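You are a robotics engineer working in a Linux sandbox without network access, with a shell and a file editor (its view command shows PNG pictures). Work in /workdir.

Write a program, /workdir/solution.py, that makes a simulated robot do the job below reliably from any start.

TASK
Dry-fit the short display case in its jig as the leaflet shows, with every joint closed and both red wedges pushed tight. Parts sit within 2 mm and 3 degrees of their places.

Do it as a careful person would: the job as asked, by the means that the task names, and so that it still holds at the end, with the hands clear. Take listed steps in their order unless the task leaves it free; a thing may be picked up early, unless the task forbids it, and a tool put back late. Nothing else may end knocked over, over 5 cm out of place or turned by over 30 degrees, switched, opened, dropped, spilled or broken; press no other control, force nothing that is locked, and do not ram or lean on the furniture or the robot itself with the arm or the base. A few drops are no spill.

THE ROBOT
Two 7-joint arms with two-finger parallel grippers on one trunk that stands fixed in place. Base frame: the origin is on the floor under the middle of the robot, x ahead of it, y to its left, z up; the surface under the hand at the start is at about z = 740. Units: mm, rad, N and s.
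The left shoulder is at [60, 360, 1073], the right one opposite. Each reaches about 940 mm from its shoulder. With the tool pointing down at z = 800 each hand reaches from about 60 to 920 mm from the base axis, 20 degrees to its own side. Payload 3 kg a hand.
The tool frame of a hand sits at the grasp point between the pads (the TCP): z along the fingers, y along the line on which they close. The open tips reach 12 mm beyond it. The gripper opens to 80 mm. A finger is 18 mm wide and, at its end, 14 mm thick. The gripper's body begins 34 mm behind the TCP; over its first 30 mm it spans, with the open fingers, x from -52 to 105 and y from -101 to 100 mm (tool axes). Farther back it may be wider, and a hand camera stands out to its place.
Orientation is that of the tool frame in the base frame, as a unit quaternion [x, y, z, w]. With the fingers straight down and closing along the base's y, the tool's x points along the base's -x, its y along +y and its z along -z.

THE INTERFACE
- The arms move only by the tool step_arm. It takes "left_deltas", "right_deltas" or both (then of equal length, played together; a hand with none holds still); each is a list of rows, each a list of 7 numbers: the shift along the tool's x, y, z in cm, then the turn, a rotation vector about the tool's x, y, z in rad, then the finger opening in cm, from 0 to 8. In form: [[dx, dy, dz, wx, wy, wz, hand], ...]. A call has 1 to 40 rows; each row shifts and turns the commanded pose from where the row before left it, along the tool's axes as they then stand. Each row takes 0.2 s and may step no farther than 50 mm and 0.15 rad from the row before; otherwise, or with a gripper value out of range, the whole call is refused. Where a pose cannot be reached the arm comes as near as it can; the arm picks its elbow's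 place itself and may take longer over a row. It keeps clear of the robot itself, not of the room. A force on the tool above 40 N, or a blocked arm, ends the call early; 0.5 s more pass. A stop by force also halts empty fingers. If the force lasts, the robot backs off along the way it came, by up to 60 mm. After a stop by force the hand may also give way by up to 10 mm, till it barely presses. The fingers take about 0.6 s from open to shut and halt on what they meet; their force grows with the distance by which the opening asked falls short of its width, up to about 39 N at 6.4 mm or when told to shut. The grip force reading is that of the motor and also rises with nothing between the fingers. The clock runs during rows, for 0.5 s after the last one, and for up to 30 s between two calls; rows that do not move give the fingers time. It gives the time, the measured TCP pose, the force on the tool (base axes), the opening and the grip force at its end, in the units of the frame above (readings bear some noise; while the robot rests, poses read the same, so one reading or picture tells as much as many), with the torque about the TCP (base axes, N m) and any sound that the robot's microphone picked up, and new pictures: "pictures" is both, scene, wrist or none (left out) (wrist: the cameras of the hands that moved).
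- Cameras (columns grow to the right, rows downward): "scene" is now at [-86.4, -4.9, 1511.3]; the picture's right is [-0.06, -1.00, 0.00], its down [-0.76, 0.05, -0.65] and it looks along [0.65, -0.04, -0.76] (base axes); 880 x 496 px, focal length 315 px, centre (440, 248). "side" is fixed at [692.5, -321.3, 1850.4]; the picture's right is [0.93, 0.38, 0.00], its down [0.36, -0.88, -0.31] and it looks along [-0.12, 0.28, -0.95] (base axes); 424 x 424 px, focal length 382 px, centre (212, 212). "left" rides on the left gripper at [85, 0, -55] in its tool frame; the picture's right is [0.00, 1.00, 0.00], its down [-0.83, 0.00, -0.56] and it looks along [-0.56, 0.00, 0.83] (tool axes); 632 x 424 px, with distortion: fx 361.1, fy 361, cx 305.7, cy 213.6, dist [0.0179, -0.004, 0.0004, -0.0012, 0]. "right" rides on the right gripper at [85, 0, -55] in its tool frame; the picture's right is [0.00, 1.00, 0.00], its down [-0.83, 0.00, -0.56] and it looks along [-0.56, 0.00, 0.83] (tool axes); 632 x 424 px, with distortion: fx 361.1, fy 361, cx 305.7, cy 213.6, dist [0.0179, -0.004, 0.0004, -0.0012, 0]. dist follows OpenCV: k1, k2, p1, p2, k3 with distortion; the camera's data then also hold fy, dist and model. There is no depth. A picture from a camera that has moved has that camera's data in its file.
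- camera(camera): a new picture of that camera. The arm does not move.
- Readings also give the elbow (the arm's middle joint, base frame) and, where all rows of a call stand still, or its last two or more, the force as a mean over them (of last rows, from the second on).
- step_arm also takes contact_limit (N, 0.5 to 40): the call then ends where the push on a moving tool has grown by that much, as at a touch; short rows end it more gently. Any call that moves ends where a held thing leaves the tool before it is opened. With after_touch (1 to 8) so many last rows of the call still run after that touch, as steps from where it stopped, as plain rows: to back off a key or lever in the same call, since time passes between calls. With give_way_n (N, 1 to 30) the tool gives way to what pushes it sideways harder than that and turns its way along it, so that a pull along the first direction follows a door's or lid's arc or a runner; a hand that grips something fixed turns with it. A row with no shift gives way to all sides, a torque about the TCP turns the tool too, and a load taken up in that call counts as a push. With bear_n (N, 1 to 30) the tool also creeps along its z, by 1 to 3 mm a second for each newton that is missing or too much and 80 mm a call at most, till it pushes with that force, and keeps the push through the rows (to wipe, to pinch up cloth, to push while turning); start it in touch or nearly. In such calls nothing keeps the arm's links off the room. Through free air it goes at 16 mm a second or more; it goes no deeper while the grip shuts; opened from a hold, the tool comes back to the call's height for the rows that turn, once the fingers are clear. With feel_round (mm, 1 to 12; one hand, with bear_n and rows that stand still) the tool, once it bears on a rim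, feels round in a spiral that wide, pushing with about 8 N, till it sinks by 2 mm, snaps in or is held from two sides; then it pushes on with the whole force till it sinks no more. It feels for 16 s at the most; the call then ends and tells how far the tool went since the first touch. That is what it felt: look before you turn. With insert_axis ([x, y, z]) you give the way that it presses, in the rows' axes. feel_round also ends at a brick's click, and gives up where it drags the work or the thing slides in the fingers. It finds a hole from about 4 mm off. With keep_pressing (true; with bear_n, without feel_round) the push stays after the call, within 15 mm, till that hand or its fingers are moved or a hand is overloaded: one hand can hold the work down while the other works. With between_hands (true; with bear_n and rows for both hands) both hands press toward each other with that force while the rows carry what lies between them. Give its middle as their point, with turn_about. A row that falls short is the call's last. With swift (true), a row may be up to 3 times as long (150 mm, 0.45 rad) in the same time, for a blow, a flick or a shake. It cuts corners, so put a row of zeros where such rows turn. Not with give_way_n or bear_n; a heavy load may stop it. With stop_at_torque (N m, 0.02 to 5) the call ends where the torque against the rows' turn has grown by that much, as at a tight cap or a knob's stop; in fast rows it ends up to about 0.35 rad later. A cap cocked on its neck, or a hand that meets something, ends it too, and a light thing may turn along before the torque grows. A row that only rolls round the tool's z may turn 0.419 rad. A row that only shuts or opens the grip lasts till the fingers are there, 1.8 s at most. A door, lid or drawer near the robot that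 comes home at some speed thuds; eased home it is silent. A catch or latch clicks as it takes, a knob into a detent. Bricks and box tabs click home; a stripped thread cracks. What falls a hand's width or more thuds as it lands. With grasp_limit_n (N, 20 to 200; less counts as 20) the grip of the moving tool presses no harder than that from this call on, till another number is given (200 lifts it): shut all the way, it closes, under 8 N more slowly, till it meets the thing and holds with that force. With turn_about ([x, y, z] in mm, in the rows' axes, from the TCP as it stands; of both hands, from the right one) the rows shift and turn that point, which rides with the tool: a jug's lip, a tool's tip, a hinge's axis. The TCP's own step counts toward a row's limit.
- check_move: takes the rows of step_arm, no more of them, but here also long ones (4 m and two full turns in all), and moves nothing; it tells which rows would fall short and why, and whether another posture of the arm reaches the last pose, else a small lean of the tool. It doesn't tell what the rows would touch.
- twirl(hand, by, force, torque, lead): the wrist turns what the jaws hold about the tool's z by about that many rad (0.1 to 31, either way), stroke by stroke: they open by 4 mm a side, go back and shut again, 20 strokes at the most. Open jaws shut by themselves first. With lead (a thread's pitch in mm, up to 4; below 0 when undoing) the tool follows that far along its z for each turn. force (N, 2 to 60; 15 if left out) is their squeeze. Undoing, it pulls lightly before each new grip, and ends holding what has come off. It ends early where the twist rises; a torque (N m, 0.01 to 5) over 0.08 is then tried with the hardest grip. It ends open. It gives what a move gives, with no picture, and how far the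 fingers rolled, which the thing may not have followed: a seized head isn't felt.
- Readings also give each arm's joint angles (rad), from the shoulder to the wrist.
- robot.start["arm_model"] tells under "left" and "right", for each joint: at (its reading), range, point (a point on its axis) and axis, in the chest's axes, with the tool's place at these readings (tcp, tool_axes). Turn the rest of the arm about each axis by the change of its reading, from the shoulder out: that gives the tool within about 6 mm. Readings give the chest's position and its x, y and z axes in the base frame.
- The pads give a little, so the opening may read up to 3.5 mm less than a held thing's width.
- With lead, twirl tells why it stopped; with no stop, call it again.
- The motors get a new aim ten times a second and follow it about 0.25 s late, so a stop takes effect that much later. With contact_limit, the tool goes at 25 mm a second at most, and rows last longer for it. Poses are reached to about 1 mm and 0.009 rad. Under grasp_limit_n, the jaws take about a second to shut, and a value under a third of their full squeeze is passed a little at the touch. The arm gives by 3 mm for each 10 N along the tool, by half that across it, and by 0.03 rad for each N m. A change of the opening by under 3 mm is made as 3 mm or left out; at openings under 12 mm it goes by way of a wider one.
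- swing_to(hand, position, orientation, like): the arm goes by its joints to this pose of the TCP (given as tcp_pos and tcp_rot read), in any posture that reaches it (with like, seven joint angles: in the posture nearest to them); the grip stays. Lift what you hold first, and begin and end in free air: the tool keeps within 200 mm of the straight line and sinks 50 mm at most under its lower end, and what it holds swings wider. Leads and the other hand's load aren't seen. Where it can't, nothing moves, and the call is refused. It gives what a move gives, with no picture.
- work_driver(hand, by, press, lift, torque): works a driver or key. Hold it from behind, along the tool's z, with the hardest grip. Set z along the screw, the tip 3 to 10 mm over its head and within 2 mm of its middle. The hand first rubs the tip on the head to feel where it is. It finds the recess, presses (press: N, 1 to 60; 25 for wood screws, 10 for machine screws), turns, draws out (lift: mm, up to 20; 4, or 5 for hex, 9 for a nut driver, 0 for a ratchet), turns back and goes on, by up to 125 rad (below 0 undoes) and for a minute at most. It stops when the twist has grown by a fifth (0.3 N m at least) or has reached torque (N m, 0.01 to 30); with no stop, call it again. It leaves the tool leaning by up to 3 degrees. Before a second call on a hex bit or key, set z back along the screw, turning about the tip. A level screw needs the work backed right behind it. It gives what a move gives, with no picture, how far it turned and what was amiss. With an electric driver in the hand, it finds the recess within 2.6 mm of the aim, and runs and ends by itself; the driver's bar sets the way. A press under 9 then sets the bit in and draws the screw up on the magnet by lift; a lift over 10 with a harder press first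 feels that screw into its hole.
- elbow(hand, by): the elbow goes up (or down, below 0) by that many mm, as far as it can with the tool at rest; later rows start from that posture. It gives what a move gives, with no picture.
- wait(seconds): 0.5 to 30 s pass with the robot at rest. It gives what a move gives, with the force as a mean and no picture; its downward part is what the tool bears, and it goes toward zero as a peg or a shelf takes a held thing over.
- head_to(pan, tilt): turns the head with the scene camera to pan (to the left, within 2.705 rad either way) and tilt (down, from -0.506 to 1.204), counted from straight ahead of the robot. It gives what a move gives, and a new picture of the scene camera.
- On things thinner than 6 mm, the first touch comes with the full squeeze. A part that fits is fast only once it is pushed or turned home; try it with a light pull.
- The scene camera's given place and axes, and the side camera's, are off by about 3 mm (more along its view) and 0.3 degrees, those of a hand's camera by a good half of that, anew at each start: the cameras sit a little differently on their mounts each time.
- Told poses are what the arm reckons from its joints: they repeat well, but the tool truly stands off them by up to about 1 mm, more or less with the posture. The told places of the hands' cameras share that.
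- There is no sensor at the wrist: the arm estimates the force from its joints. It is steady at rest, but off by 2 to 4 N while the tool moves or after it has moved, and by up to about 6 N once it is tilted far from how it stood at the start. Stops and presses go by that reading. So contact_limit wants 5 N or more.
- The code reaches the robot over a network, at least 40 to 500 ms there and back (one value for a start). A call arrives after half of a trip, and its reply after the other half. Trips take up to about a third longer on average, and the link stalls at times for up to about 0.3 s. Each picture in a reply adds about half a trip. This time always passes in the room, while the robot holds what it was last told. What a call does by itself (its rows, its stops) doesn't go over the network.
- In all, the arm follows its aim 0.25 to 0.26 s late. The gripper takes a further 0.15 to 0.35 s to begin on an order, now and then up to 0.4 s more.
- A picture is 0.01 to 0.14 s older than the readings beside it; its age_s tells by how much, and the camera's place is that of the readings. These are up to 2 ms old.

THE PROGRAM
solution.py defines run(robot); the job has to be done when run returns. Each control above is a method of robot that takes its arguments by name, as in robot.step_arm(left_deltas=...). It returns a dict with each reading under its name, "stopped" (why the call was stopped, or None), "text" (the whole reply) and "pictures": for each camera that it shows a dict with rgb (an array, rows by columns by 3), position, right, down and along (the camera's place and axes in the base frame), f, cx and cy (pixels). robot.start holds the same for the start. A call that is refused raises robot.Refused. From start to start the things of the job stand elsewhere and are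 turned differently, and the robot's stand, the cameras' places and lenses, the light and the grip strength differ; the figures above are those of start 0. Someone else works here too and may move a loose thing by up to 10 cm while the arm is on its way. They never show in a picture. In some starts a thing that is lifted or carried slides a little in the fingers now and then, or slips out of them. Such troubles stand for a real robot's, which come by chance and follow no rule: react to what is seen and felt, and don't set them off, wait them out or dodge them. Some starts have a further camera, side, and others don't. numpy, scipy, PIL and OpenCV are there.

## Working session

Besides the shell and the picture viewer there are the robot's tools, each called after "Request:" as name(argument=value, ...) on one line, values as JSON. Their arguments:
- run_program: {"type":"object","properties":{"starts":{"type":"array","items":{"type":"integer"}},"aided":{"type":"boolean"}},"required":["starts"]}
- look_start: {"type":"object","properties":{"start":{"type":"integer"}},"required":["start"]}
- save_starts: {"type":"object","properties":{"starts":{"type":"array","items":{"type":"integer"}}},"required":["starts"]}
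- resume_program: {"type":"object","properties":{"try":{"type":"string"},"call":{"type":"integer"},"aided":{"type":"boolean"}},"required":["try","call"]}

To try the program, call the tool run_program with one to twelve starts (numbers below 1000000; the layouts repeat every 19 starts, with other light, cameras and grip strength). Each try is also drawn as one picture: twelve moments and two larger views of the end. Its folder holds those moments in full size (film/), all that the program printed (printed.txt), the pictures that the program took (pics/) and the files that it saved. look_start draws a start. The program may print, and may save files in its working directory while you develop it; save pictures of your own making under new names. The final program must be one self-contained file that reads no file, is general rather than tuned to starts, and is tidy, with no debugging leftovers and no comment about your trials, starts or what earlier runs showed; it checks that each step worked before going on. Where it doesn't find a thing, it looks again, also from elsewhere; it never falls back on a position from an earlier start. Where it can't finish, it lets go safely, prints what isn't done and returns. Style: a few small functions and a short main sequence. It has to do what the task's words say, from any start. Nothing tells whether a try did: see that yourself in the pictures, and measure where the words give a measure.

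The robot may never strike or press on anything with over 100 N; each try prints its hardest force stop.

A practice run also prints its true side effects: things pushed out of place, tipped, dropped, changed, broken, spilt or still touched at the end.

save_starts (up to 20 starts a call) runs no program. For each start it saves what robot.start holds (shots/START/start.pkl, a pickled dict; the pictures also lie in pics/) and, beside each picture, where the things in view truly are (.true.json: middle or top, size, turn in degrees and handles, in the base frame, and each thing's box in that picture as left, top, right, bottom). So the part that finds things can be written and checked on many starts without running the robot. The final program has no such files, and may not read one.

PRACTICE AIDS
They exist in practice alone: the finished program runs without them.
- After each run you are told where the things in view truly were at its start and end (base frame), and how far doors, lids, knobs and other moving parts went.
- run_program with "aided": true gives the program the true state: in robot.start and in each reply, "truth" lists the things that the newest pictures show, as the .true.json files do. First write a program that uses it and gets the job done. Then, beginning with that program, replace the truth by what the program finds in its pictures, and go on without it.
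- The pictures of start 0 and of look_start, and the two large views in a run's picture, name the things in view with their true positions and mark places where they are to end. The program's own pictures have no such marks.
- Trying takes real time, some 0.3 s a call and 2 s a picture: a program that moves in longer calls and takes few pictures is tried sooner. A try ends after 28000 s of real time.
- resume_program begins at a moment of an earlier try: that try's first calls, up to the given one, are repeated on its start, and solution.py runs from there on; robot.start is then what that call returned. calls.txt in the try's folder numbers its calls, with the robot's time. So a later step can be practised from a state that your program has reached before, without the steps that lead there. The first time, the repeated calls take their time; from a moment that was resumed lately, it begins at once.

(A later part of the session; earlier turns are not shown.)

```bash
cd /workdir && sed -n 530,1130p solution.py
```

```text
TINT_BINS, TINT_LOW, TINT_STEP = (64, 64, 14), np.array([-0.4, -0.5, -2.2]), np.array([0.03, 0.025, 0.25])

# The stages of the random search: its stride, its rounds, the trials for each pose and the poses kept.
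STAGES = (12, 1, 1, 1000), (12, 10, 2, 300), (6, 10, 4, 100), (3, 12, 10, 30), (1.5, 12, 20, 30)


def cast(origins, rays, solids):
    """For each ray: the number of the first face that it meets, counted through all solids, and how far along."""
    faces, lengths = np.full(len(rays), -1), np.full(len(rays), 1e4, np.float32)
    for number, (normals, offsets) in enumerate(zip(*map(np.float32, planes(solids)))):
        closing = normals @ rays.T + 1e-9
        crossing = (offsets[:, None] - normals @ origins.T) / closing
        entries = np.where(closing < 0, crossing, 0)
        entry = entries.max(0)
        met = (entry < np.where(closing > 0, crossing, np.inf).min(0)) & (entry < lengths)
        faces[met], lengths[met] = 6 * number + entries[:, met].argmax(0), entry[met]
    return faces, lengths


def scenery(known):
    """The solids of the table and the known bodies, and a name for the stuff of each; the last is for all else."""
    solids = [apply(known[0].pose, BENCH)] + [solid for body in known for solid in body.solids()]
    stuffs = [f"jig {number}" if body.kind == "jig" else body.kind
              for body in known for number in range(len(body.shape.solids))]
    return np.array(solids), ["table", *stuffs, "beyond"]


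def depths(points, known):
    """How far it is down from each point to the table or a known body."""
    return cast(points, np.tile([0.0, 0, -1], (len(points), 1)), scenery(known)[0])[1]


def settle(body, known):
    """Level a body that seems nearly level, and put it on what it seems nearly to rest on."""
    middle, up = pose(*body.shape.middle), body.pose[2, :3]
    turn = from_twist(np.r_[0, 0, 0, np.cross(up.round(), up)])
    level = Body(body.kind, body.pose @ middle @ turn @ inv(middle))
    if abs(up).max() > 0.99 and abs(level.solids() - body.solids()).max() < 2:
        body.pose = level.pose
    points = apply(body.pose, body.shape.points)
    below = depths(points[points[:, 2] < points[:, 2].min() + 0.5] + [0, 0, 4], known)
    drop = below[below > 0].min(initial=10) - 4
    if drop < 3:
        body.pose = pose(z=0.7 - drop) @ body.pose


class Study:
    """A view at half its size, with the faces and stuffs that it should show."""

    def __init__(self, view, known):
        solids, stuffs = scenery(known)
        self.view, self.free, camera = view, view.free[::2, ::2], np.float32(view.camera())
        rows, columns = 2 * np.indices(self.free.shape)
        rays = np.c_[columns.ravel(), rows.ravel(), np.ones(rows.size)] @ (camera[:3, :3] @ inv(view.lens)).T
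        faces, lengths = cast(camera[None, :3, 3], np.float32(rays), solids)
        self.faces, self.heights = faces.reshape(rows.shape), (camera[2, 3] + lengths * rays[:, 2]).reshape(rows.shape)
        self.masks = {stuff: (np.array(stuffs) == stuff)[self.faces // 6] for stuff in set(stuffs)}
        bins = (cv2.pyrDown(tints(view)) - TINT_LOW) / TINT_STEP
        self.bins = np.ravel_multi_index(bins.astype(int).transpose(2, 0, 1), TINT_BINS, "clip")

    def evidence(self, kind, palette):
        """For each pixel, from -1 to 1: how much its tint speaks for one more part of this kind.

        What stands tall may hide that part, and so never speaks against it.
        """
        own = np.mean([palette[other] for other in LOOKS if LOOKS[other].tint is LOOKS[kind].tint], 0)[self.bins]
        usual = 1e-4 + np.max([ndimage.binary_dilation(mask, iterations=2) * palette[stuff][self.bins]
                               for stuff, mask in self.masks.items()], 0)
        return self.free * (own / (own + 6 * usual) - (self.heights < TABLE + 27) * usual / (usual + 6 * own))

    def stray_edges(self):
        """The edges that no known thing accounts for, as vectors at twice their angle."""
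        image = np.log(self.view.image.clip(0) + 25)
        edges = -((cv2.Sobel(image, -1, 1, 0) + 1j * cv2.Sobel(image, -1, 0, 1)) ** 2).sum(-1)
        edges /= abs(edges) + 0.4
        plain = ndimage.maximum_filter(self.faces, 3) == ndimage.minimum_filter(self.faces, 3)
        plain &= self.free & ~self.masks["beyond"] & ~self.masks["leaflet"]
        return cv2.pyrDown(np.dstack([edges.real, edges.imag])) * plain[..., None]


def palette_of(views, known):
    """How often each stuff has each tint."""
    counts = defaultdict(lambda: np.zeros(TINT_BINS))
    for study in (Study(view, known) for view in views):
        for stuff, mask in study.masks.items():
            np.add.at(counts[stuff].reshape(-1), study.bins[ndimage.binary_erosion(mask & study.free, iterations=2)], 1)
    return defaultdict(lambda: np.zeros(np.prod(TINT_BINS)), {
        stuff: ndimage.gaussian_filter(count / max(count.sum(), 1), (0.8, 0.8, 1.2)).ravel()
        for stuff, count in counts.items()})


def blurred(layers, width):
    """Evidence and edges, blurred; the wood's grain is taken out of the edges."""
    near, wide = (cv2.GaussianBlur(layers, (0, 0), sigma) for sigma in (width, 2 * width + 2))
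    return np.dstack([near[..., 0], (near - wide)[..., 1:] * 5 * (width + 1)])


def lattice(half, stride):
    """Weights of a span's two ends for points along it: the ends themselves, and others well within."""
    first = min((stride + 2) / half / 4, 0.25)
    shares = np.r_[0, np.linspace(first, 1 - first, max(int(half / (stride / 2 + 3)), 2)), 1]
    return np.float32(np.c_[1 - shares, shares])


def merit(view, layers, half, stride, places, turns):
    """How well boxes of this half size cover the evidence in a view with their near faces, and follow its edges."""
    camera, total = np.float32(inv(view.camera())), 0
    middles, axes = apply(camera, np.float32(places)), camera[:3, :3] @ np.float32(turns)
    axes *= -np.sign(middles[:, None] @ axes) * half
    for facing, across in enumerate(([1, 2], [0, 2], [0, 1])):
        corners = (middles + axes[..., facing])[:, None] + QUADRANTS @ axes[..., across].swapaxes(1, 2)
        pixels, (u, v) = np.float32(view.project(corners) / 2), (lattice(length, stride) for length in half[across])
        values = cv2.remap(layers, np.kron(u, v) @ pixels, None, cv2.INTER_LINEAR).reshape(-1, len(u), len(v), 3)
        a, b, c, d = pixels.view(np.complex64)[..., 0].T
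        areas = abs((np.c_[c - a, d - b, c - a, d - b] * np.c_[b - a, b - a, d - c, d - c].conj()).imag)
        score = (areas @ np.kron(u[1:-1], v[1:-1]).T * values[:, 1:-1, 1:-1, 0].reshape(len(places), -1)).mean(1)
        for border, span in zip((values[:, 0], values[:, -1], values[:, :, 0], values[:, :, -1]),
                                (b - a, d - c, c - a, d - b)):
            score += (span ** 2 / (abs(span) + 1) * (border[:, 1:-1].mean(1) @ [0, 1, -1j])).real
        total += score * (corners[..., 2].min(1) > 30) * ((corners[:, 0] * axes[..., facing]).sum(1) < 0)
    return total


def scattered(half, known, areas, random, count=16000):
    """Random places and turns of a box that lies on the things in these areas, half of them flat."""
    angles = random.uniform(-1, 1, (count, 3)) * [np.pi, 0.5, np.pi]
    angles[::2, :2] = (angles[::2, :2] / QUARTER).round() * QUARTER
    turns = Rotation.from_euler("xyz", angles).as_matrix()
    places = np.c_[random.uniform(*random.choice(areas, count).swapaxes(0, 1)), np.full(count, TABLE + 100)]
    places[:, 2] += abs(turns[:, 2]) @ half - depths(places, known).clip(0, 100)
    return places, turns


def distinct(places, turns):
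    """The poses that these places and turns of a box give, without those that are much like an earlier one."""
    poses = []
    for place, turn in zip(places, turns):
        if all(norm(place - at[:3, 3]) + 25 * norm(abs(turn.T @ at[:3, :3]) - np.eye(3)) > 6 for at in poses):
            poses.append(from_twist(np.r_[place, Rotation.from_matrix(turn).as_rotvec()]))
    return poses


def hunt(views, kind, known, palette, areas):
    """A few poses of its middle in which a part, however it lies, best bears out the views: a random search."""
    half, random = np.float32(SHAPES[kind].high - SHAPES[kind].low) / 2, np.random.default_rng()
    layers = [np.float32(np.dstack([study.evidence(kind, palette), study.stray_edges()]))
              for study in (Study(view, known) for view in views)]
    places, turns = scattered(half, known, areas, random)
    radii = half[[[1, 2], [0, 2], [0, 1]]].max(1)
    for stride, rounds, trials, kept in STAGES:
        fields, count = [blurred(layer, stride / 3) for layer in layers], len(places)
        for _ in range(rounds):
            steps = stride * random.normal(size=(trials * count, 6)) * random.lognormal(-0.7, 1, (trials * count, 1))
            steps[random.uniform(size=steps.shape) < 0.5] = steps[:count] = 0
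            places, turns = np.tile(places, (trials, 1)), np.tile(turns, (trials, 1, 1))
            places += (turns @ steps[:, :3, None])[..., 0]
            turns = turns @ Rotation.from_rotvec(steps[:, 3:] / radii).as_matrix()
            scores = sum(merit(view, field, half, stride, places, turns) for view, field in zip(views, fields))
            scores[places[:, 2] - abs(turns[:, 2]) @ half < TABLE - 4] = -np.inf
            best = scores.reshape(trials, count).argmax(0) * count + np.arange(count)
            places, turns, scores = places[best], turns[best], scores[best]
        best = np.argsort(-scores)[:kept]
        places, turns = places[best], turns[best]
    return distinct(places, turns)[:3]


def find_fallen(views, kind, known, palette, middle):
    """A part that lies about where its middle has this pose; None if the views do not bear one out."""
    foot = pose(*-SHAPES[kind].middle)
    body = Body(kind, middle @ foot)
    near, others, score = clearest(views, body, 7), [other for other in known if "rack" not in other.kind], 0
    poses = hunt(near, kind, known, palette, [middle[:2, 3] + [[-100], [100]]])
    poses += [poses[0] @ pose(x) for x in (-5, 5)]
    flips = [np.eye(4), pose(yaw=np.pi), pose(pitch=np.pi), pose(roll=np.pi)][:FLIPS[kind]]
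    poses = [at @ flip for at, flip in product(poses, flips)]
    for _ in range(6):
        last, score = score, best_fit(near[:5], body, [at @ foot for at in poses], others, ASKEW)
        if score < last + 0.01 or score > 0.93:
            break
        poses = [body.pose @ inv(foot) @ change for change in flips + nudges((5, 4, 4, 0.2, 0.05, 0.05))[1:]]
    if FLIPS[kind] < 4 and body.pose[2, 2] < 0:
        body.pose = body.pose @ inv(foot) @ pose(pitch=np.pi) @ foot
    return body if score > 0.65 and not any(overlap(body, other) for other in others) else None


# ---------------------------------------------------------------- the hands

DOWN = np.diag([-1.0, 1.0, -1.0, 1.0])
TIP, FLANGE = 12.5, 207

# The gripper's body, and the camera's bracket across it, in the tool frame.
PALM = np.array([box(-35, 35, -101, 101, -110, -34), box(-52, 105, -27, 27, -110, -34)])


def tool_pose(x, y, z, yaw=0.0, pitch=0.0):
    """Fingers down; with yaw 0 the camera is on the robot's side, and pitch makes it look steeper."""
    return pose(x, y, z, yaw, pitch) @ DOWN


def raised(at, height):
    return pose(z=height) @ at


@lru_cache(None)
def gripper(opening):
    return Shape([*PALM, *finger_solids(opening)], 5)


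class Hand:
    def __init__(self, robot, name):
        self.robot, self.name = robot, name
        self.side = 1 if name == "left" else -1
        self.shoulder = np.add(robot.start["chest position"], robot.start["arm_model"][name]["point"][0])
        self.drift, self.opening, self.load = np.eye(4), 80.0, None
        self.read(robot.start)
        self.posture = self.joints
        self.aim = self.told.copy()
        self.mount = Mount(inv(self.told) @ camera_pose(robot.start["pictures"][name]))

    def read(self, reply):
        turn = Rotation.from_quat(reply[self.name + "_tcp_rot"]).as_rotvec()
        self.told = from_twist(np.r_[reply[self.name + "_tcp_pos"], turn])
        self.width = reply[self.name + "_gripper_width"]
        self.force = np.array(reply[self.name + "_wrist_force"])
        self.joints = [float(angle) for angle in reply[self.name + "_joint angles"]]
        self.reply = reply

    def where(self):
        """The tool's pose, with the drift between the arm's reckoning and the jig taken out."""
        return inv(self.drift) @ self.told

    def bearing(self, at):
        return np.arctan2(*(at[:3, 3] - self.shoulder)[1::-1])

    def roll(self, at):
        """How far the wrist's last joint is from the middle of its range with the tool at this pose."""
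        return wrap(yaw_of(at) - self.bearing(at) + self.side * np.pi / 4)

    def spare(self, at):
        """How much farther the arm could stretch with the tool at this pose."""
        flange = at[:3, 3] - FLANGE * at[:3, 2] - self.shoulder
        along = flange @ at[:3, 2]
        return 719 - np.hypot(norm(flange - along * at[:3, 2]) - 88, along)

    def eased(self, at):
        """This pose, or one nearer to the shoulder or farther from it if it is hard to reach."""
        while not 12 < self.spare(at) < 440:
            at = pose(*(self.shoulder - at[:3, 3])[:2] * (0.01 if self.spare(at) < 200 else -0.01)) @ at
        return at

    def path(self, start, goal, step):
        """Poses that lead from one to another, with the wrist rolling the way that its range allows."""
        turn = self.roll(goal) + self.bearing(goal) - self.roll(start) - self.bearing(start)
        tilt = to_twist(inv(pose(yaw=turn) @ start) @ goal)[3:]
        shift = goal[:3, 3] - start[:3, 3]
        count = int(np.ceil(max(norm(shift) / step, (abs(turn) + norm(tilt)) / min(0.14, step / 60), 1)))
        for share in np.arange(1, count + 1) / count:
            at = pose(yaw=share * turn) @ start @ from_twist(np.r_[0, 0, 0, share * tilt])
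            at[:3, 3] = start[:3, 3] + share * shift
            yield at

    def row(self, at):
        """The row that takes the aim to this pose, in the whole tenths of a mm that the robot keeps."""
        twist = to_twist(inv(self.aim) @ at)
        twist = np.r_[twist[:3].round(1), twist[3:].round(4)]
        self.aim = self.aim @ from_twist(twist)
        return [*map(float, (twist * [0.1, 0.1, 0.1, 1, 1, 1]).round(4)), self.opening / 10]

    def move(self, *goals, step=35.0, rest=0, **options):
        """Go through these poses; tells whether the arm got there without a stop."""
        rows = [self.row(at) for goal in goals for at in self.path(self.aim, self.drift @ goal, step)]
        rows += [[0.0] * 6 + [self.opening / 10]] * rest
        for first in range(0, len(rows), 40):
            self.read(self.robot.step_arm(**{self.name + "_deltas": rows[first:first + 40]}, **options))
            stopped = self.reply["stopped"] or "out of reach" in self.reply["text"]
            if stopped:
                self.aim = self.told.copy()
< truncated lines 278-319 >
...-------------------------- choosing a grasp

# Width across the pads and the play to open with; the pads' line in the part's frame; and the choices of
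# height, of place along the part, of pitch in the pads, and of tipping or twisting the part as they close.
Grip = namedtuple("Grip", "width play line heights offsets pitches tips twists")
LEANS = np.radians([0, -10, 10, -20, 20, -26, 26])
TIPS = np.radians([0, -6, 6, -12, 12, -17, 17, -22, 22])
GRIPS = {
    "side": Grip(16, 10, pose(), (43, 50), (0, -36, 36, -72, 72), LEANS[:5], TIPS, (0,)),
    "end": Grip(16, 10, pose(), (43, 50), (0, -30, 30), LEANS[:5], TIPS, (0,)),
    "board": Grip(47.6, 10, pose(), (14.3,), (-64, 64), (0,), (0,), (0,)),
    "wedge": Grip(38, 10, pose(y=2.8, yaw=-0.07), (23, 25, 29), (0, -18, 18),
                  np.r_[LEANS[:5], -0.52, 0.52, -0.62, 0.62], TIPS[:5], (0, -0.25, 0.25, -0.5, 0.5)),
    "divider": Grip(5.8, 8, pose(), (34,), (0, -20, 20, -40, 40), LEANS[:5], (0,), (0,)),
}

EASY, DEAR, HOPELESS = 45, 70, 1000

# The tool's pose in a part's frame as it is held and as it is picked, the face of the part that is down,
# the width between the pads and the opening to pick it with.
Way = namedtuple("Way", "hold pick face width opening cost")
Grasp = namedtuple("Grasp", "hand part way goal cost")

# Shut fingers at a part; the direction in which they push it, or None where they press on its top; and how
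# far they go before it follows.
Touch = namedtuple("Touch", "hand at ahead slack cost")


def section(kind, face):
    """The width and height of a part that lies on one of its four long faces, of which 0 is its proper foot."""
    return (GRIPS[kind].width, SHAPES[kind].high[2])[::-1 if face % 2 else 1]


def sole(kind, face):
    """The middle of that face in the part's frame, with z into the part."""
    middle = GRIPS[kind].line @ pose(z=SHAPES[kind].high[2] / 2)
    return middle @ pose(roll=face * QUARTER) @ pose(z=-section(kind, face)[1] / 2)


def uprightness(part, face=0):
    return (part.pose @ sole(part.kind, face))[2, 2]


def ways_of(grip, kind, face):
    """The ways to hold a part between the pads that a grip's choices give."""
    ways, top = [], section(kind, face)[1]
    for height, offset, pitch, tip, twist, turn in product(*grip[3:], (0, np.pi)):
        hold = grip.line @ tool_pose(offset, 0, height, turn, pitch)
        depth, slant = top - height + TIP, grip.width / 2 * abs(np.tan(tip))
        pivot = grip.line @ pose(offset, 0, top - depth / 2)
        rise = max(slant - (top - depth / 2) * (1 - np.cos(tip)), 0)
        pick = pivot @ pose(z=rise, yaw=twist, roll=tip) @ inv(pivot) @ hold
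        opening = grip.width / np.cos(tip) / np.cos(twist) + depth * abs(np.tan(tip)) + 22 * abs(np.tan(twist))
        cost = height - grip.heights[0] + 0.4 * abs(offset) + 100 * abs(pitch) + 120 * abs(tip) + 80 * abs(twist)
        if depth - slant - rise > 2.5:
            ways += [Way(pose(yaw=flip) @ hold, pick, face, grip.width, round(opening + grip.play), cost)
                     for flip in ((0, np.pi) if kind in REVERSIBLE and not face else (0,))]
    return ways


@lru_cache(None)
def holds(kind):
    """The ways to hold a part for fitting it; a board goes in with the fingers at its near end."""
    return [way for way in ways_of(GRIPS[kind], kind, 0) if kind != "board" or way.hold[0, 3] < 0]


@lru_cache(None)
def rescue_holds(kind, face):
    """The ways to hold a part that has fallen on this face, some of them with little play."""
    (width, top), far = section(kind, face), min(SHAPES[kind].high[0] - 7, 56)
    low, offsets = max(top - 9, 14.3), [0, far / 2, far] + [66, 71] * (kind in REVERSIBLE)
    heights = sorted({max(top - 9, 10) if face else low, low, low + 1.2, low + 6, top + 8.5})
    grip = Grip(width, 10, sole(kind, face), heights, np.unique(np.outer([-1, 1], offsets)), LEANS, TIPS[:5], (0,))
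    ways = ways_of(grip, kind, face)
    return ways + [way._replace(opening=way.opening - 6, cost=way.cost + 20) for way in ways]


def ways_as_it_lies(part):
    return [way for face in range(4) if uprightness(part, face) > 0.55 for way in rescue_holds(part.kind, face)]


def gap(shape, at, bodies, least=10.0):
    """The distance between a shape at this pose and the bodies, where it is under the least one given."""
    points = apply(at, shape.points)
    low, high = points.min(0) - least, points.max(0) + least
    for body in bodies:
        solids = body.solids()
        if (solids.min((0, 1)) < high).all() and (solids.max((0, 1)) > low).all():
            least = min(least, clearance(points, solids).min(),
                        clearance(apply(inv(at) @ body.pose, body.shape.points[::5]), shape.solids).min())
    return least


def room(opening, at, bodies):
    """How far the gripper keeps from the bodies and the table."""
    shape = gripper(opening)
    height = apply(at, shape.solids)[..., 2].min() - TABLE + 0.6
    return gap(shape, at, bodies, min(height, 10)) if height > 0 else height


def strain(hand, at, spare):
    """A cost for working near the arm's limits, and an endless one beyond them."""
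    left, roll = hand.spare(at) - spare, np.degrees(abs(hand.roll(at)))
    if not 0 < left < 480 or roll > 155 or at[2, 2] > -0.65 or at[0, 3] - FLANGE * at[0, 2] < 320:
        return np.inf
    return max(30 - left, left - 430, 0) + max(roll - 100, 0) / 3


def only_fingers(part, hold):
    """Whether the gripper's body keeps off a part, with the tool at this pose in the part's frame."""
    return clearance(apply(inv(hold), part.shape.points), PALM).min() > 2


def can_pick(part, way, others):
    """Whether the gripper has room round a part."""
    return only_fingers(part, way.hold) and room(way.opening, part.pose @ way.pick, others) > 2


def can_put(way, goal, others):
    """Whether the gripper has room to let a part go at a pose."""
    return room(round(way.width + 8), goal @ way.hold, others) > 0.5


def plan(hands, parts, ways, goal, bodies, dearest=HOPELESS):
    """The cheapest grasp that brings one of the parts to a pose, or just lifts it, if there is any."""
    options = []
    for hand, part, way in product(hands, parts, [way for way in ways if way.cost < dearest]):
        cost = way.cost + strain(hand, part.pose @ way.pick, 6)
        if cost < dearest and goal is not None:
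            cost += strain(hand, goal @ way.hold, 14)
            cost += 3 * abs(yaw_of(goal @ way.hold)) + 0.01 * norm((part.pose - goal)[:2, 3])
        if cost < dearest:
            options.append(Grasp(hand, part, way, goal, cost))
    for grasp in sorted(options, key=price):
        others = [body for body in bodies if body is not grasp.part]
        if can_pick(grasp.part, grasp.way, others) and (goal is None or can_put(grasp.way, goal, others)):
            return grasp
    return None


def price(grasp):
    return grasp.cost if grasp else HOPELESS


def half_taken(kind, way):
    """The half of a part's length, 1 or -1, to which the gripper's body keeps; 0 if it is over the middle."""
    along = apply(inv(GRIPS[kind].line) @ way.hold, PALM)[..., 0]
    return int(along.min() > 0.5) - int(along.max() < -0.5)


def taking_way(kind, given):
    """The way for the other hand to take a held part by its free half, a quarter turn nearer to upright."""
    face = 1 if given.face == 2 else 0
    on_table = pose(z=TABLE) @ inv(sole(kind, face))
    return next(way for way in sorted(rescue_holds(kind, face), key=price)
                if half_taken(kind, way) == -half_taken(kind, given) and can_put(way, on_table, []))


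def spots(part, face, others, area):
    """Free places to stand a part on this face within an area of the table, the least changed first."""
    def cells(points):
        return ((points[..., :2] - NEAR_RIGHT) / CELL).round().astype(np.int32).clip(0, np.array(free.shape) - 1)

    free = np.zeros(((FAR_LEFT - NEAR_RIGHT) / CELL).astype(int), np.uint8)
    cv2.fillConvexPoly(free, cv2.convexHull(cells(area)[:, ::-1].copy()), 1)
    for solid in [solid for body in others for solid in body.solids()]:
        cv2.fillConvexPoly(free, cv2.convexHull(cells(solid)[:, ::-1].copy()), 0)
    free = ndimage.distance_transform_edt(np.pad(free[1:-1, 1:-1], 1)) * CELL > section(part.kind, face)[0] / 2 + 12
    near, found = part.pose @ sole(part.kind, face), []
    places = near[:2, 3] + np.mgrid[-500:501:25, -700:701:25].reshape(2, -1).T
    for turn in np.radians(range(-165, 181, 15)):
        middle_line = apply(pose(yaw=yaw_of(near) + turn), np.outer(np.linspace(-1, 1, 17), [part.shape.high[0], 0, 0]))
        fits = free[tuple(cells(places[:, None] + middle_line[:, :2]).T)].all(0)
        found += [(norm(place - near[:2, 3]) + 70 * abs(turn), *place, turn) for place in places[fits]]
    for _, x, y, turn in sorted(found):
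        yield pose(x, y, TABLE, yaw_of(near) + turn) @ inv(sole(part.kind, face))


def removal(hands, part, suits, bodies, area):
    """A grasp that takes a part to the nearest free place that suits."""
    others = [body for body in bodies if body is not part]
    standing = [body for body in others if not body.foreseen]
    lift = plan(hands, [part], holds(part.kind), None, standing)
    if lift is None:
        return None
    ways = [way for way in holds(part.kind) if way.cost < lift.cost + 25
            and min(strain(hand, part.pose @ way.pick, 6) for hand in hands) < np.inf and can_pick(part, way, standing)]
    for spot in spots(part, 0, others, area):
        grasp = plan(hands, [part], ways, spot, standing, lift.cost + 25)
        if grasp and suits(Body(part.kind, spot), others):
            return grasp
    return None


def neighbours(wanted, bodies, reach):
    """The loose parts, other than those from the racks, within reach of the wanted ones."""
    return [part for part in bodies if part.kind in ("side", "end", "wedge") and not part.fitted
            and part not in wanted and gap(part.shape, part.pose, wanted, reach) < reach]


def clearing(hands, parts, wanted, bodies, area):
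    """The easiest move of one of these parts to well away from the wanted ones."""
    def aside(moved, others):
        return (gap(moved.shape, moved.pose, wanted, 110) >= 110
                and plan(hands, [moved], holds(moved.kind), None, others, EASY))

    return min((removal(hands, part, aside, bodies, area) for part in parts), key=price, default=None)


def rearrangement(hands, wanted, goal, bodies, area):
    """The easiest move of a loose part that helps to fetch a wanted one: of that itself or of one in its way."""
    def handy(moved, others):
        return plan(hands, [moved], ways, goal, [body for body in others if not body.foreseen], EASY)

    def lift(without=None):
        return price(plan(hands, wanted, ways, None, [body for body in standing if body is not without]))

    ways, standing = holds(wanted[0].kind), [body for body in bodies if not body.foreseen]
    moves, now = [removal(hands, part, handy, bodies, area) for part in wanted if part.kind not in REVERSIBLE], lift()
    hindering = [part for part in neighbours(wanted, standing, 110) if now > EASY and lift(part) < now - 15]
    return min(moves + [clearing(hands, hindering, wanted, bodies, area)], key=price)


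def touches(hands, part, others):
    """The ways for shut fingers to shift a part, the surest first: to push it from an end, or to press on its top."""
    face = max(range(4), key=lambda face: uprightness(part, face))
    top, length = part.pose @ sole(part.kind, face) @ pose(z=section(part.kind, face)[1]), part.shape.high[0]
    heading = np.arctan2(part.pose[1, 0], part.pose[0, 0])
    places = [(40 + 40 * abs(along), 300, top @ pose(along * length), None) for along in (0, -0.4, 0.4, -0.7, 0.7)]
    for end, apart in product((-1, 1), (17, 24, 34)):
        x, y, z = apply(part.pose, part.shape.middle + [end * (length + apart), 0, 0])
        places.append((apart - 17, 60, pose(x, y, max(z - 1.2, TABLE + 2.2), heading), -end * pose(yaw=heading)[:3, 0]))
    options = []
    for (cost, leaning, place, ahead), turn, lean in product(places, range(4), (0, -0.3, 0.3, -0.6, 0.6)):
        at = place @ pose(0, 0, 9 * abs(lean), turn * QUARTER, lean) @ DOWN @ pose(z=-TIP)
        if only_fingers(part, inv(part.pose) @ at) and room(0, at, others + [part] * (ahead is not None)) > 2:
            slack, cost = 8 if ahead is None else gap(gripper(0), at, [part], 30) + 2, cost + leaning * abs(lean)
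            options += [Touch(hand, at, ahead, slack, cost + strain(hand, at, 8)) for hand in hands]
    return sorted((touch for touch in options if touch.cost < HOPELESS), key=price)


def shifts(part, others, area):
    """Level moves along which a part meets nothing; a tall one only goes lengthwise."""
    width, top = section(part.kind, max(range(4), key=lambda face: uprightness(part, face)))
    headings = np.arctan2(part.pose[1, 0], part.pose[0, 0]) + np.radians(range(0, 360, 180 if top > width else 30))
    moves = [pose(8 * np.cos(heading), 8 * np.sin(heading)) for heading in headings]
    least = min(gap(part.shape, raised(part.pose, 1.5), others), 0) - 1.5
    for count in range(1, 33):
        moves = [move for move in moves for at in [pose(*count * move[:3, 3]) @ raised(part.pose, 1.5)]
                 if gap(part.shape, at, others) > least
                 and clearance(np.r_[at[:2, 3], TABLE - 15][None], area[None]) < 0]
        if count in (2, 4, 7, 10, 14, 19, 25, 32):
            yield from (count * move[:3, 3] for move in moves)


def stroke(touch, shift):
    """The way that the fingers go to shift a part so."""
    return shift * (1 + touch.slack / norm(shift))


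def dragging(hands, part, bodies, area):
    """A touch and a shift that bring a part to where it can be gripped, or else to somewhere roomy."""
    def serves(touch, shift):
        way = np.linspace(stroke(touch, shift), 0, int(norm(shift) / 30) + 2, False)
        return ((touch.ahead is None or touch.ahead @ shift > 0.99 * norm(shift))
                and all(strain(touch.hand, at, 8) < np.inf and room(0, at, others) > 2
                        for at in (pose(*step) @ touch.at for step in way)))

    others = [body for body in bodies if body is not part]
    options, ways = touches(hands, part, others), ways_as_it_lies(part)
    moves = [(touch, shift) for shift in shifts(part, others, area)
             for touch in islice((touch for touch in options if serves(touch, shift)), 1)]
    if not moves:
        raise Trouble(f"the {part.kind} can be neither gripped nor drawn out")
    for touch, shift in sorted(moves, key=lambda move: move[0].cost + norm(move[1])):
        if plan(hands, [Body(part.kind, pose(*shift) @ part.pose)], ways, None, others, DEAR):
            return touch, shift
    return max(moves, key=lambda move: gap(part.shape, pose(*move[1]) @ raised(part.pose, 1.5), others, 40)
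               - move[0].cost / 10 + np.random.uniform(0, 15))


# ---------------------------------------------------------------- the bench
```

```bash
cd /workdir && sed -n 1130,1610p solution.py
```

```text
CLEAR = TABLE + 76
CRUISE = 865.0
LEVEL_ENOUGH = 0.997
HELD, SLID = (0.6, 1, 0.5, 0.005, 0.003, 0.006), (4, 1, 4, 0.005, 0.06, 0.006)
SAGS = 0, -0.05, 0.05, -0.1, 0.1, -0.17, 0.17, -0.25, 0.25


class Bench:
    """The two hands and all that is known of the things on the table."""

    def __init__(self, robot):
        self.hands = [Hand(robot, "left"), Hand(robot, "right")]
        self.busy = list(self.hands)
        self.jig = self.leaflet = self.palette = self.handled = None
        self.parts, self.racks, self.shelves, self.lost, self.done = [], [], [], {}, 0
        self.outlooks = cycle([(0, 0, 0), (30, -50, -40), (-30, 40, -40)])

    def bodies(self):
        return [self.jig, self.leaflet] + self.parts

    def obstacles(self):
        return self.bodies() + self.racks

    def loose(self, *kinds):
        return [part for part in self.parts if not part.fitted and part.kind in (kinds or GRIPS)]

    def fitted(self, *kinds):
        """The parts that are in the jig, in the order in which they came."""
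        return [part for part in self.parts if part.fitted and part.kind in (kinds or GRIPS)]

    def at(self, *place, **turn):
        """A pose given in the jig's frame."""
        return self.jig.pose @ pose(*place, **turn)

    def in_jig(self, part):
        return inv(self.jig.pose) @ part.pose

    def place(self, part):
        return self.in_jig(part)[:2, 3]

    def frame_to_come(self):
        return [Body("side", self.at(72, 0, 0, -QUARTER), True), Body("end", self.at(0, 152), True),
                Body("end", self.at(0, -152), True)]

    def area(self):
        """The outline of the bench top round the jig."""
        return apply(self.jig.pose, BENCH)

    def park(self, hand):
        """Bring a hand to its own side, and its arm into a plain posture."""
        home = tool_pose(380, hand.side * 520, 1080)
        with suppress(Stuck):
            hand.go(*self.way(hand, home), step=48)
            if not hand.wound():
                return
        hand.swing(home)

    def travel(self, hand, goal):
        """Bring the tool to a pose over the tops of the things, with the other hand out of the way."""
        for other in self.busy:
            if other is not hand:
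                self.park(other)
        self.busy = [hand]
        if hand.load or not hand.wound():
            with suppress(Stuck):
                return hand.go(*self.way(hand, goal))
        self.park(hand)
        hand.go(*self.way(hand, goal))

    def way(self, hand, goal):
        """Poses that lead up, back from the leaflet, across and down again."""
        start, level, swing = inv(hand.drift) @ hand.aim, CRUISE, 150
        for part in self.parts:
            if part.hand is hand:
                corners = apply(part.pose, part.shape.solids)
                level = CLEAR + max(TIP, *[-(corners @ at[2, :3]).min() for at in (start, goal)])
                swing = max(swing, norm(corners, axis=-1).max() + 10)
        high = [hand.eased(raised(at, max(level - at[2, 3], 0))) for at in (start, goal)]
        if self.leaflet is None or norm(to_twist(inv(start) @ goal) * [1, 1, 0, 300, 300, 300]) < 60:
            return [*high, goal]
        limit = self.leaflet.pose[0, 3] - swing
        back = [pose(min(limit + max(at[2, 3] - CRUISE, 0) / 2 - at[0, 3], 0)) @ at for at in high]
        return [high[0], *back, high[1], goal]

    def photograph(self, hand, poses):
        views = []
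        hand.drift, hand.opening = np.eye(4), 80.0
        for at in poses:
            self.travel(hand, hand.eased(at))
            views.append(hand.look())
        return views

    def scan(self):
        """Pictures of the whole table, each time from other places."""
        views, shift = [], pose(*next(self.outlooks))
        for hand, lanes in zip(self.hands, ((100, 350, 600), (20, -190, -420))):
            taken = self.photograph(hand, [shift @ tool_pose(480, y, 1060, 0, 0.35) for y in lanes[::-1]]
                                    + [shift @ tool_pose(680, y, 1060, 0, 0.1) for y in lanes])
            hand.mount.grey = np.median(np.concatenate([view.image[view.free][::7] for view in taken]), 0)
            views += taken
        return views

    def circle(self, place):
        """Pictures of a place from all round."""
        centre = pose(*place, TABLE + 180)
        hand = min(self.hands, key=lambda hand: norm(hand.shoulder[:2] - place))
        ahead = hand.bearing(centre) - hand.side * np.pi / 4
        poses = [hand.eased(centre @ pose(yaw=ahead + turn) @ tool_pose(back, 0, 0, 0, pitch)) for turn, back, pitch in
                 ((-2.4, -45, 0), (-1.2, -45, 0), (0, -45, 0), (0, 45, 0.5), (1.2, -45, 0), (2.4, -45, 0))]
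        possible = [at for at in poses if room(80, at, [self.leaflet]) > 9 and abs(hand.roll(at)) < 2.8]
        return self.photograph(hand, possible)

    def find_jig(self, views):
        """Find the jig and the leaflet, and set the cameras right on the jig; gives the views taken for it."""
        found = find(views, "jig", [], 0.45)
        if not found:
            raise Trouble("the jig was not found")
        self.jig, close = found[0], []
        self.leaflet = find_leaflet(views, self.jig)
        for hand in self.hands[::-1]:
            close += self.photograph(hand, [self.jig.pose @ tool_pose(*place) for place in (
                (-10, 0, 210, -hand.side * QUARTER, 0.35), (-70, 0, 150, 0, 0), (-10, 0, 210, 0, 0.55))])
        calibrate(views + close, self.jig)
        return close

    def find_parts(self, views):
        """Find the parts that stand as they were laid out, and learn from them how each kind looks."""
        self.parts = []
        for kind in GRIPS:
            self.parts += find(views, kind, self.bodies())
            if not self.loose(kind):
                raise Trouble(f"no {kind} was found")
        self.racks = [rack_under(self.loose(kind)) for kind in REVERSIBLE]
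        self.shelves = [board.pose @ pose(yaw=turn) for board in self.loose("board") for turn in (0, np.pi)]
        self.palette = palette_of(views, self.obstacles())

    def seek(self, views, kind):
        """Search for one more part of a kind, most of all where one was lost, and look at it from all round."""
        areas = [(NEAR_RIGHT, FAR_LEFT)] + ([self.lost[kind] + [[-120], [120]]] if kind in self.lost else [])
        for first in range(len(areas)):
            middle = hunt(views, kind, self.obstacles(), self.palette, areas[first:])[0]
            views = views + self.circle(middle[:2, 3])
            part = find_fallen(views, kind, self.obstacles(), self.palette, middle)
            if part:
                settle(part, self.obstacles())
                return self.parts.append(part)
        raise Trouble(f"one {kind} was not found")

    def confirm(self, views, part):
        """Find a part again about where it was, or else count it as lost."""
        trial, near = Body(part.kind, None), clearest(views, part, 4)
        others = [body for body in self.bodies() if body is not part]
        score = best_fit(near, trial, [part.pose], others)
        if score < 0.8:
            trial.pose = part.pose
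            score = track(near, trial, others, LEVEL, (4, 4, 0, 0, 0, 0.05))
        moved = norm(trial.solids() - part.solids(), axis=-1).max()
        trusted = part.fitted or (moved < 3 and part is not self.handled)
        if score < (0.6 if trusted else 0.8) or moved > (25 if part.fitted else 15):
            self.parts.remove(part)
            self.lost[part.kind] = part.pose[:2, 3]
        elif moved > 3 or not trusted:
            part.pose = trial.pose
            if not part.fitted:
                settle(part, others + self.racks)

    def complete(self, views):
        """Search for the parts that are missing."""
        for kind in GRIPS:
            while len(self.loose(kind) + self.fitted(kind)) < LOOKS[kind].count:
                self.seek(views, kind)

    def survey(self):
        """Find all the loose parts, and make sure of the one that was fitted last."""
        views = self.scan()
        if self.palette is None:
            views += self.find_jig(views)
            self.find_parts(views)
        else:
            for part in self.loose():
                self.confirm(views, part)
        self.complete(views)
        for part in self.fitted()[-1:]:
            self.confirm(views + self.overlook(self.busy[0], [part]), part)
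            self.complete(views)
        self.handled = None

    def anchor(self, hand, parts=()):
        """Look at the jig to take out the arm's drift and to measure these parts in it; gives the view."""
        view = hand.look()
        self.measure([view], parts)
        hand.drift = view.told @ inv(view.pose)
        return view

    def measure(self, views, parts):
        slack = {**{part: SEATED for part in parts}, **{view: spread(0.5, 0.5, 0.0008, 0.0008) for view in views}}
        fit(views, [self.jig] + self.fitted(), self.bodies(), slack, (7, 5, 4, 3, 2, 2))
        for part in parts:
            score = track(views, part, self.bodies(), SEATED, (4, 2, 2 * (part.kind == "divider"), 0, 0, 0.04))
            if score < 0.45:
                raise Trouble(f"the {part.kind} is not where it was put")

    def overlook(self, hand, parts):
        """Two pictures of these parts in the jig."""
        y = np.mean([self.place(part)[1] for part in parts]).clip(-100, 100)
        return self.photograph(hand, [self.jig.pose @ tool_pose(10, y + shift, 200, 0, 0.45) for shift in (-55, 55)])

    def inspect(self, parts):
        """Measure where these fitted parts are now."""
        self.measure(self.overlook(self.busy[0], parts), parts)


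# ---------------------------------------------------------------- handling parts

def upended(slack, way):
    """A spread that is meant for an upright part, for one that is held in this way."""
    return np.array(slack)[[0, 2, 1, 3, 5, 4] if way.face % 2 else slice(None)]


def sight(bench, grasp):
    """Look at a loose part from above its grasp; gives the tool's pose for that grasp."""
    part, was = grasp.part, grasp.part.pose
    views = bench.photograph(grasp.hand, [raised(was @ grasp.way.pick @ pose(20), 105)])
    score = track(views, part, bench.bodies(), upended(LEVEL, grasp.way), (4, 0, 0, 0, 0, 0))
    if score < 0.6:
        raise Trouble(f"the {part.kind} is no longer where it was")
    return part.pose @ grasp.way.pick


def take(hand, part, way, at, outward):
    """Come to a grasp from 60 mm outward of it and grip; gives the part's pose in the hand."""
    hand.go(pose(*60 * outward) @ at, step=10)
    if not hand.move(at, step=5, rest=1, contact_limit=8):
        raise Trouble(f"the fingers met something on their way to the {part.kind}")
    hand.grip(0)
    if not hand.holding(way.width):
        hand.grip(way.opening)
        raise Trouble(f"the {part.kind} was not between the fingers")
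    hand.load = way.width
    return from_twist(to_twist(inv(hand.told) @ at) * [1, 0, 1, 0, 1, 0]) @ inv(way.hold)


def pick(bench, grasp):
    """Grip a part and lift it."""
    hand, part, way = grasp[:3]
    bench.handled = part
    at, outward = sight(bench, grasp), (part.pose @ sole(part.kind, way.face))[:3, 2]
    hand.opening = way.opening
    hand.go(hand.eased(pose(*90 * outward) @ at), step=10)
    part.pose, part.hand, part.way = take(hand, part, way, at, outward), hand, way
    hand.go(raised(at, 25), step=8)


def held_at(part):
    return part.hand.where() @ part.pose


def carry(bench, part, goal):
    """Bring a held part over a pose, and measure there how it sits in the hand."""
    lowest = apply(goal, part.shape.solids)[..., 2].min()
    bench.travel(part.hand, raised(goal, CLEAR - lowest) @ inv(part.pose))


def gauge(view, part):
    """Measure how a part sits in the hand; where it is not well found as it was, it may have slid."""
    was = part.pose
    score = best_fit([view], part, [pose(0, y) @ was for y in (0, -1.2, 1.2)], [], upended(HELD, part.way))
    if score < 0.88:
        kept = part.pose
        slides = [pose(x, 0, z, pitch=pitch) @ was for x, z, pitch in product((-4, 0, 4), (-4, 0, 4), (-0.1, 0, 0.1))]
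        if best_fit([view], part, slides, [], upended(SLID, part.way)) < score + 0.12:
            part.pose = kept


def lead(part, *goals, **options):
    """Move a held part through these poses; gives how far it ends from the last, in the base's axes."""
    part.hand.move(*[goal @ inv(part.pose) for goal in goals], rest=1, **options)
    return (held_at(part) - goals[-1])[:3, 3]


def steer(part, *goals):
    """Slide a held part through poses, aiming sideways by as much as friction has held it back so far."""
    lag = 0
    for goal in goals:
        error = lead(part, pose(y=lag) @ goal, step=1.5, contact_limit=15)[1] + lag
        lag = np.clip(lag - 0.7 * error, -2, 2)


def lower(part, at):
    """Lower a held part toward this pose till it touches; gives how much too high it then is."""
    lead(part, raised(at, 4), step=5, contact_limit=8)
    for depth in (2.5, 5, 7.5):
        held_back = lead(part, raised(at, -depth), step=1.5, contact_limit=12)[2]
        if held_back > 1.2:
            break
    return held_back - depth


def set_down(part, at):
    """Stand a held part at this pose, and correct its height in the hand by that touch."""
    for _ in range(3):
        high = lower(part, at)
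        part.pose = inv(part.hand.where()) @ raised(held_at(part), -np.clip(high, -3.5, 3.5))
        if abs(high) < 1.5:
            return
        lead(part, raised(at, 12), step=5)
        gauge(part.hand.look(), part)
    raise Trouble(f"the {part.kind} did not come down where it should")


def let_go(bench, part, fitted=True):
    hand = part.hand
    part.pose, part.hand, part.fitted = held_at(part), None, fitted
    bench.parts.append(bench.parts.pop(bench.parts.index(part)))
    hand.grip(round(part.way.width + 8))
    hand.go(raised(hand.where(), 35), step=10)


def put_aside(bench, part, at):
    carry(bench, part, at)
    gauge(part.hand.look(), part)
    lower(part, at)
    let_go(bench, part, False)
    part.pose = at


def resting_places(bench, part, others):
    """Where a held part can be put down and let go: a board back on its rack, or else on the table, nearest first."""
    hand, way = part.hand, part.way
    shelves = [at for at in bench.shelves if (part.kind, way.face) == ("board", 0)
               and gap(part.shape, at, [body for body in others if body not in bench.racks]) > 5]
    for at in chain(shelves, spots(Body(part.kind, held_at(part)), way.face, others, bench.area())):
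        if strain(hand, at @ way.hold, 20) < 30 and gap(gripper(round(way.width + 8)), at @ way.hold, others) > 2.2:
            yield at


def stow(bench, part):
    """Put a held part down where it is easily had again."""
    others, face = [body for body in bench.obstacles() if body is not part], part.way.face
    ways = [way for way in rescue_holds(part.kind, face) if half_taken(part.kind, way)] if face else holds(part.kind)
    places, easy = list(islice(resting_places(bench, part, others), 1000)), min(map(price, ways)) + 25
    if not places:
        raise Trouble(f"there is no room for the {part.kind}")
    handy = (at for at in places[:100] + places[100::5]
             if plan(bench.hands, [Body(part.kind, at)], ways, None, others, easy))
    put_aside(bench, part, next(handy, places[0]))


def hand_over(bench, part):
    """Pass a part to the other hand, which takes it a quarter turn nearer to upright; the hands meet in a V."""
    giver, way = part.hand, taking_way(part.kind, part.way)
    taker = next(hand for hand in bench.hands if hand is not giver)
    given, taken = part.way.hold[:3, 2], way.hold[:3, 2]
    up, left = (vector / norm(vector) for vector in (-given - taken, giver.side * (taken - given)))
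    at = pose(min(600, bench.leaflet.pose[0, 3] - 170), 0, 890)
    at[:3, :3] = np.cross(left, up), left, up
    bench.travel(giver, at @ pose(*-part.shape.middle) @ inv(part.pose))
    taker.drift, taker.opening, grasp = np.eye(4), 80.0, held_at(part) @ way.hold
    bench.busy = [giver, taker]
    taker.go(grasp @ pose(z=-170), grasp @ pose(15, z=-100))
    seen = Body(part.kind, None)
    sags = [giver.where() @ pose(pitch=pitch) @ part.pose for pitch in SAGS]
    score = best_fit([taker.look()], seen, sags, [], spread(2, 2, 0.03, 0.03))
    grasp, taker.opening = seen.pose @ way.hold if score > 0.5 else grasp, round(way.width + 22)
    taker.go(grasp @ pose(z=-90), step=10)
    held = take(taker, part, way, grasp, -grasp[:3, 2])
    giver.grip(round(part.way.width + 18))
    part.pose, part.hand, part.way = held, taker, way
    giver.go(giver.where() @ pose(z=-60), giver.where() @ pose(z=-150), step=15)


def drag(bench, part):
    """Push or draw a part that cannot be gripped to where it can, and see where it has got to."""
    bench.handled = part
    touch, shift = dragging(bench.hands, part, bench.obstacles(), bench.area())
    hand, at, ahead, slack, _ = touch
    hand.drift, hand.opening = np.eye(4), 0.0
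    bench.travel(hand, hand.eased(raised(at, 70)))
    hand.go(raised(at, 20), step=10)
    low = raised(at, -4 * (ahead is None))
    hand.move(low, pose(*stroke(touch, shift)) @ low, step=3, contact_limit=22)
    part.pose = pose(*shift / norm(shift) * max(norm((hand.where() - at)[:2, 3]) - slack, 0)) @ part.pose
    with suppress(Stuck):
        hand.go(hand.eased(raised(hand.where(), 60)), step=10)
    views = bench.circle(apply(part.pose, part.shape.middle)[:2])
    bench.confirm(views, part)
    bench.complete(views)


def relocate(bench, grasp):
    pick(bench, grasp)
    put_aside(bench, grasp.part, grasp.goal)


def make_room(bench, part):
    """Move what stands near a part that cannot be gripped, or else that part itself."""
    move = clearing(bench.hands, neighbours([part], bench.parts, 45), [part],
                    bench.obstacles() + bench.frame_to_come(), bench.area())
    if move:
        relocate(bench, move)
    else:
        drag(bench, part)


def rescue(bench, parts):
    """Take a stray part and stand it upright on the table; if need be, only lay it where there is more room."""
    for part in parts:
        ways = ways_as_it_lies(part)
        righting = [way for way in ways if way.face == 0 or half_taken(part.kind, way)]
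        grasp = (plan(bench.hands, [part], righting, None, bench.obstacles(), 100)
                 or plan(bench.hands, [part], ways, None, bench.obstacles()))
        if grasp:
            pick(bench, grasp)
            while part.way.face and half_taken(part.kind, part.way):
                hand_over(bench, part)
            return stow(bench, part)
    make_room(bench, parts[np.random.randint(len(parts))])


def first_side(bench, goal):
    """Of the two sides, the one to take first so that the other can still be had later."""
    def dearness(order):
        first, second = order
        later = [body for body in bench.obstacles() if body is not first and body.kind != "end"] + bench.frame_to_come()
        return (price(plan(bench.hands, [first], holds("side"), goal, bench.obstacles()))
                + 1.5 * price(plan(bench.hands, [second], holds("side"), bench.at(-97, 0, 0, QUARTER), later)))

    return min(permutations(bench.loose("side")), key=dearness)[0]


def strays(bench):
    """The loose parts that lie on the work or on other parts, and the big ones that have fallen over; highest first."""
    def astray(part):
        others = [body for body in bench.loose() if body is not part]
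        below, above = (gap(part.shape, raised(part.pose, height), others) for height in (-3, 3))
        on_work = part.pose[2, 3] > TABLE + 3 and gap(part.shape, part.pose, [bench.jig] + bench.fitted()) < 2
        toppled = uprightness(part) < LEVEL_ENOUGH and part.kind not in REVERSIBLE
        return on_work or toppled or below < min(above - 2.5, 0)

    return sorted(filter(astray, bench.loose()), key=lambda part: -apply(part.pose, part.shape.middle)[2])


def choose(bench, kind, goal):
    """A grasp that brings a loose part to this pose; None if something had to be moved first."""
    astray, fallen = strays(bench), [part for part in bench.loose(kind) if uprightness(part) < LEVEL_ENOUGH]
    parts = astray[:1] or [part for part in bench.loose(kind) if part not in fallen] or fallen[:1]
    if kind == "side" and len(parts) == 2:
        parts = [first_side(bench, goal)]
    usable = len(astray) < 2 and parts[0].kind == kind and uprightness(parts[0]) > 0.9
    grasp = plan(bench.hands, parts, holds(kind), goal, bench.obstacles()) if usable else None
    if price(grasp) < DEAR:
        return grasp
    bodies = bench.obstacles() + bench.frame_to_come()
    move = None if astray else rearrangement(bench.hands, parts, goal, bodies, bench.area())
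    if price(move) < price(grasp):
        relocate(bench, move)
    elif astray or grasp is None:
        rescue(bench, astray or fallen or parts)
    else:
        return grasp


def fetch(bench, kind, goal):
    """Pick up a loose part that can be brought to this pose, and hold it over that."""
    for _ in range(8):
        grasp = choose(bench, kind, goal)
        if grasp:
            pick(bench, grasp)
            carry(bench, grasp.part, goal)
            gauge(bench.anchor(grasp.hand), grasp.part)
            return grasp.part
    raise Trouble(f"no {kind} can be brought to its place")


def free_hands(bench):
    """Lift the hands, and stand what one of them still holds on the table."""
    for part in [part for part in bench.parts if part.hand and not part.hand.load]:
        part.pose, part.hand = held_at(part), None
    for hand in sorted(bench.busy, key=lambda hand: bool(hand.load)):
        if not hand.load:
```

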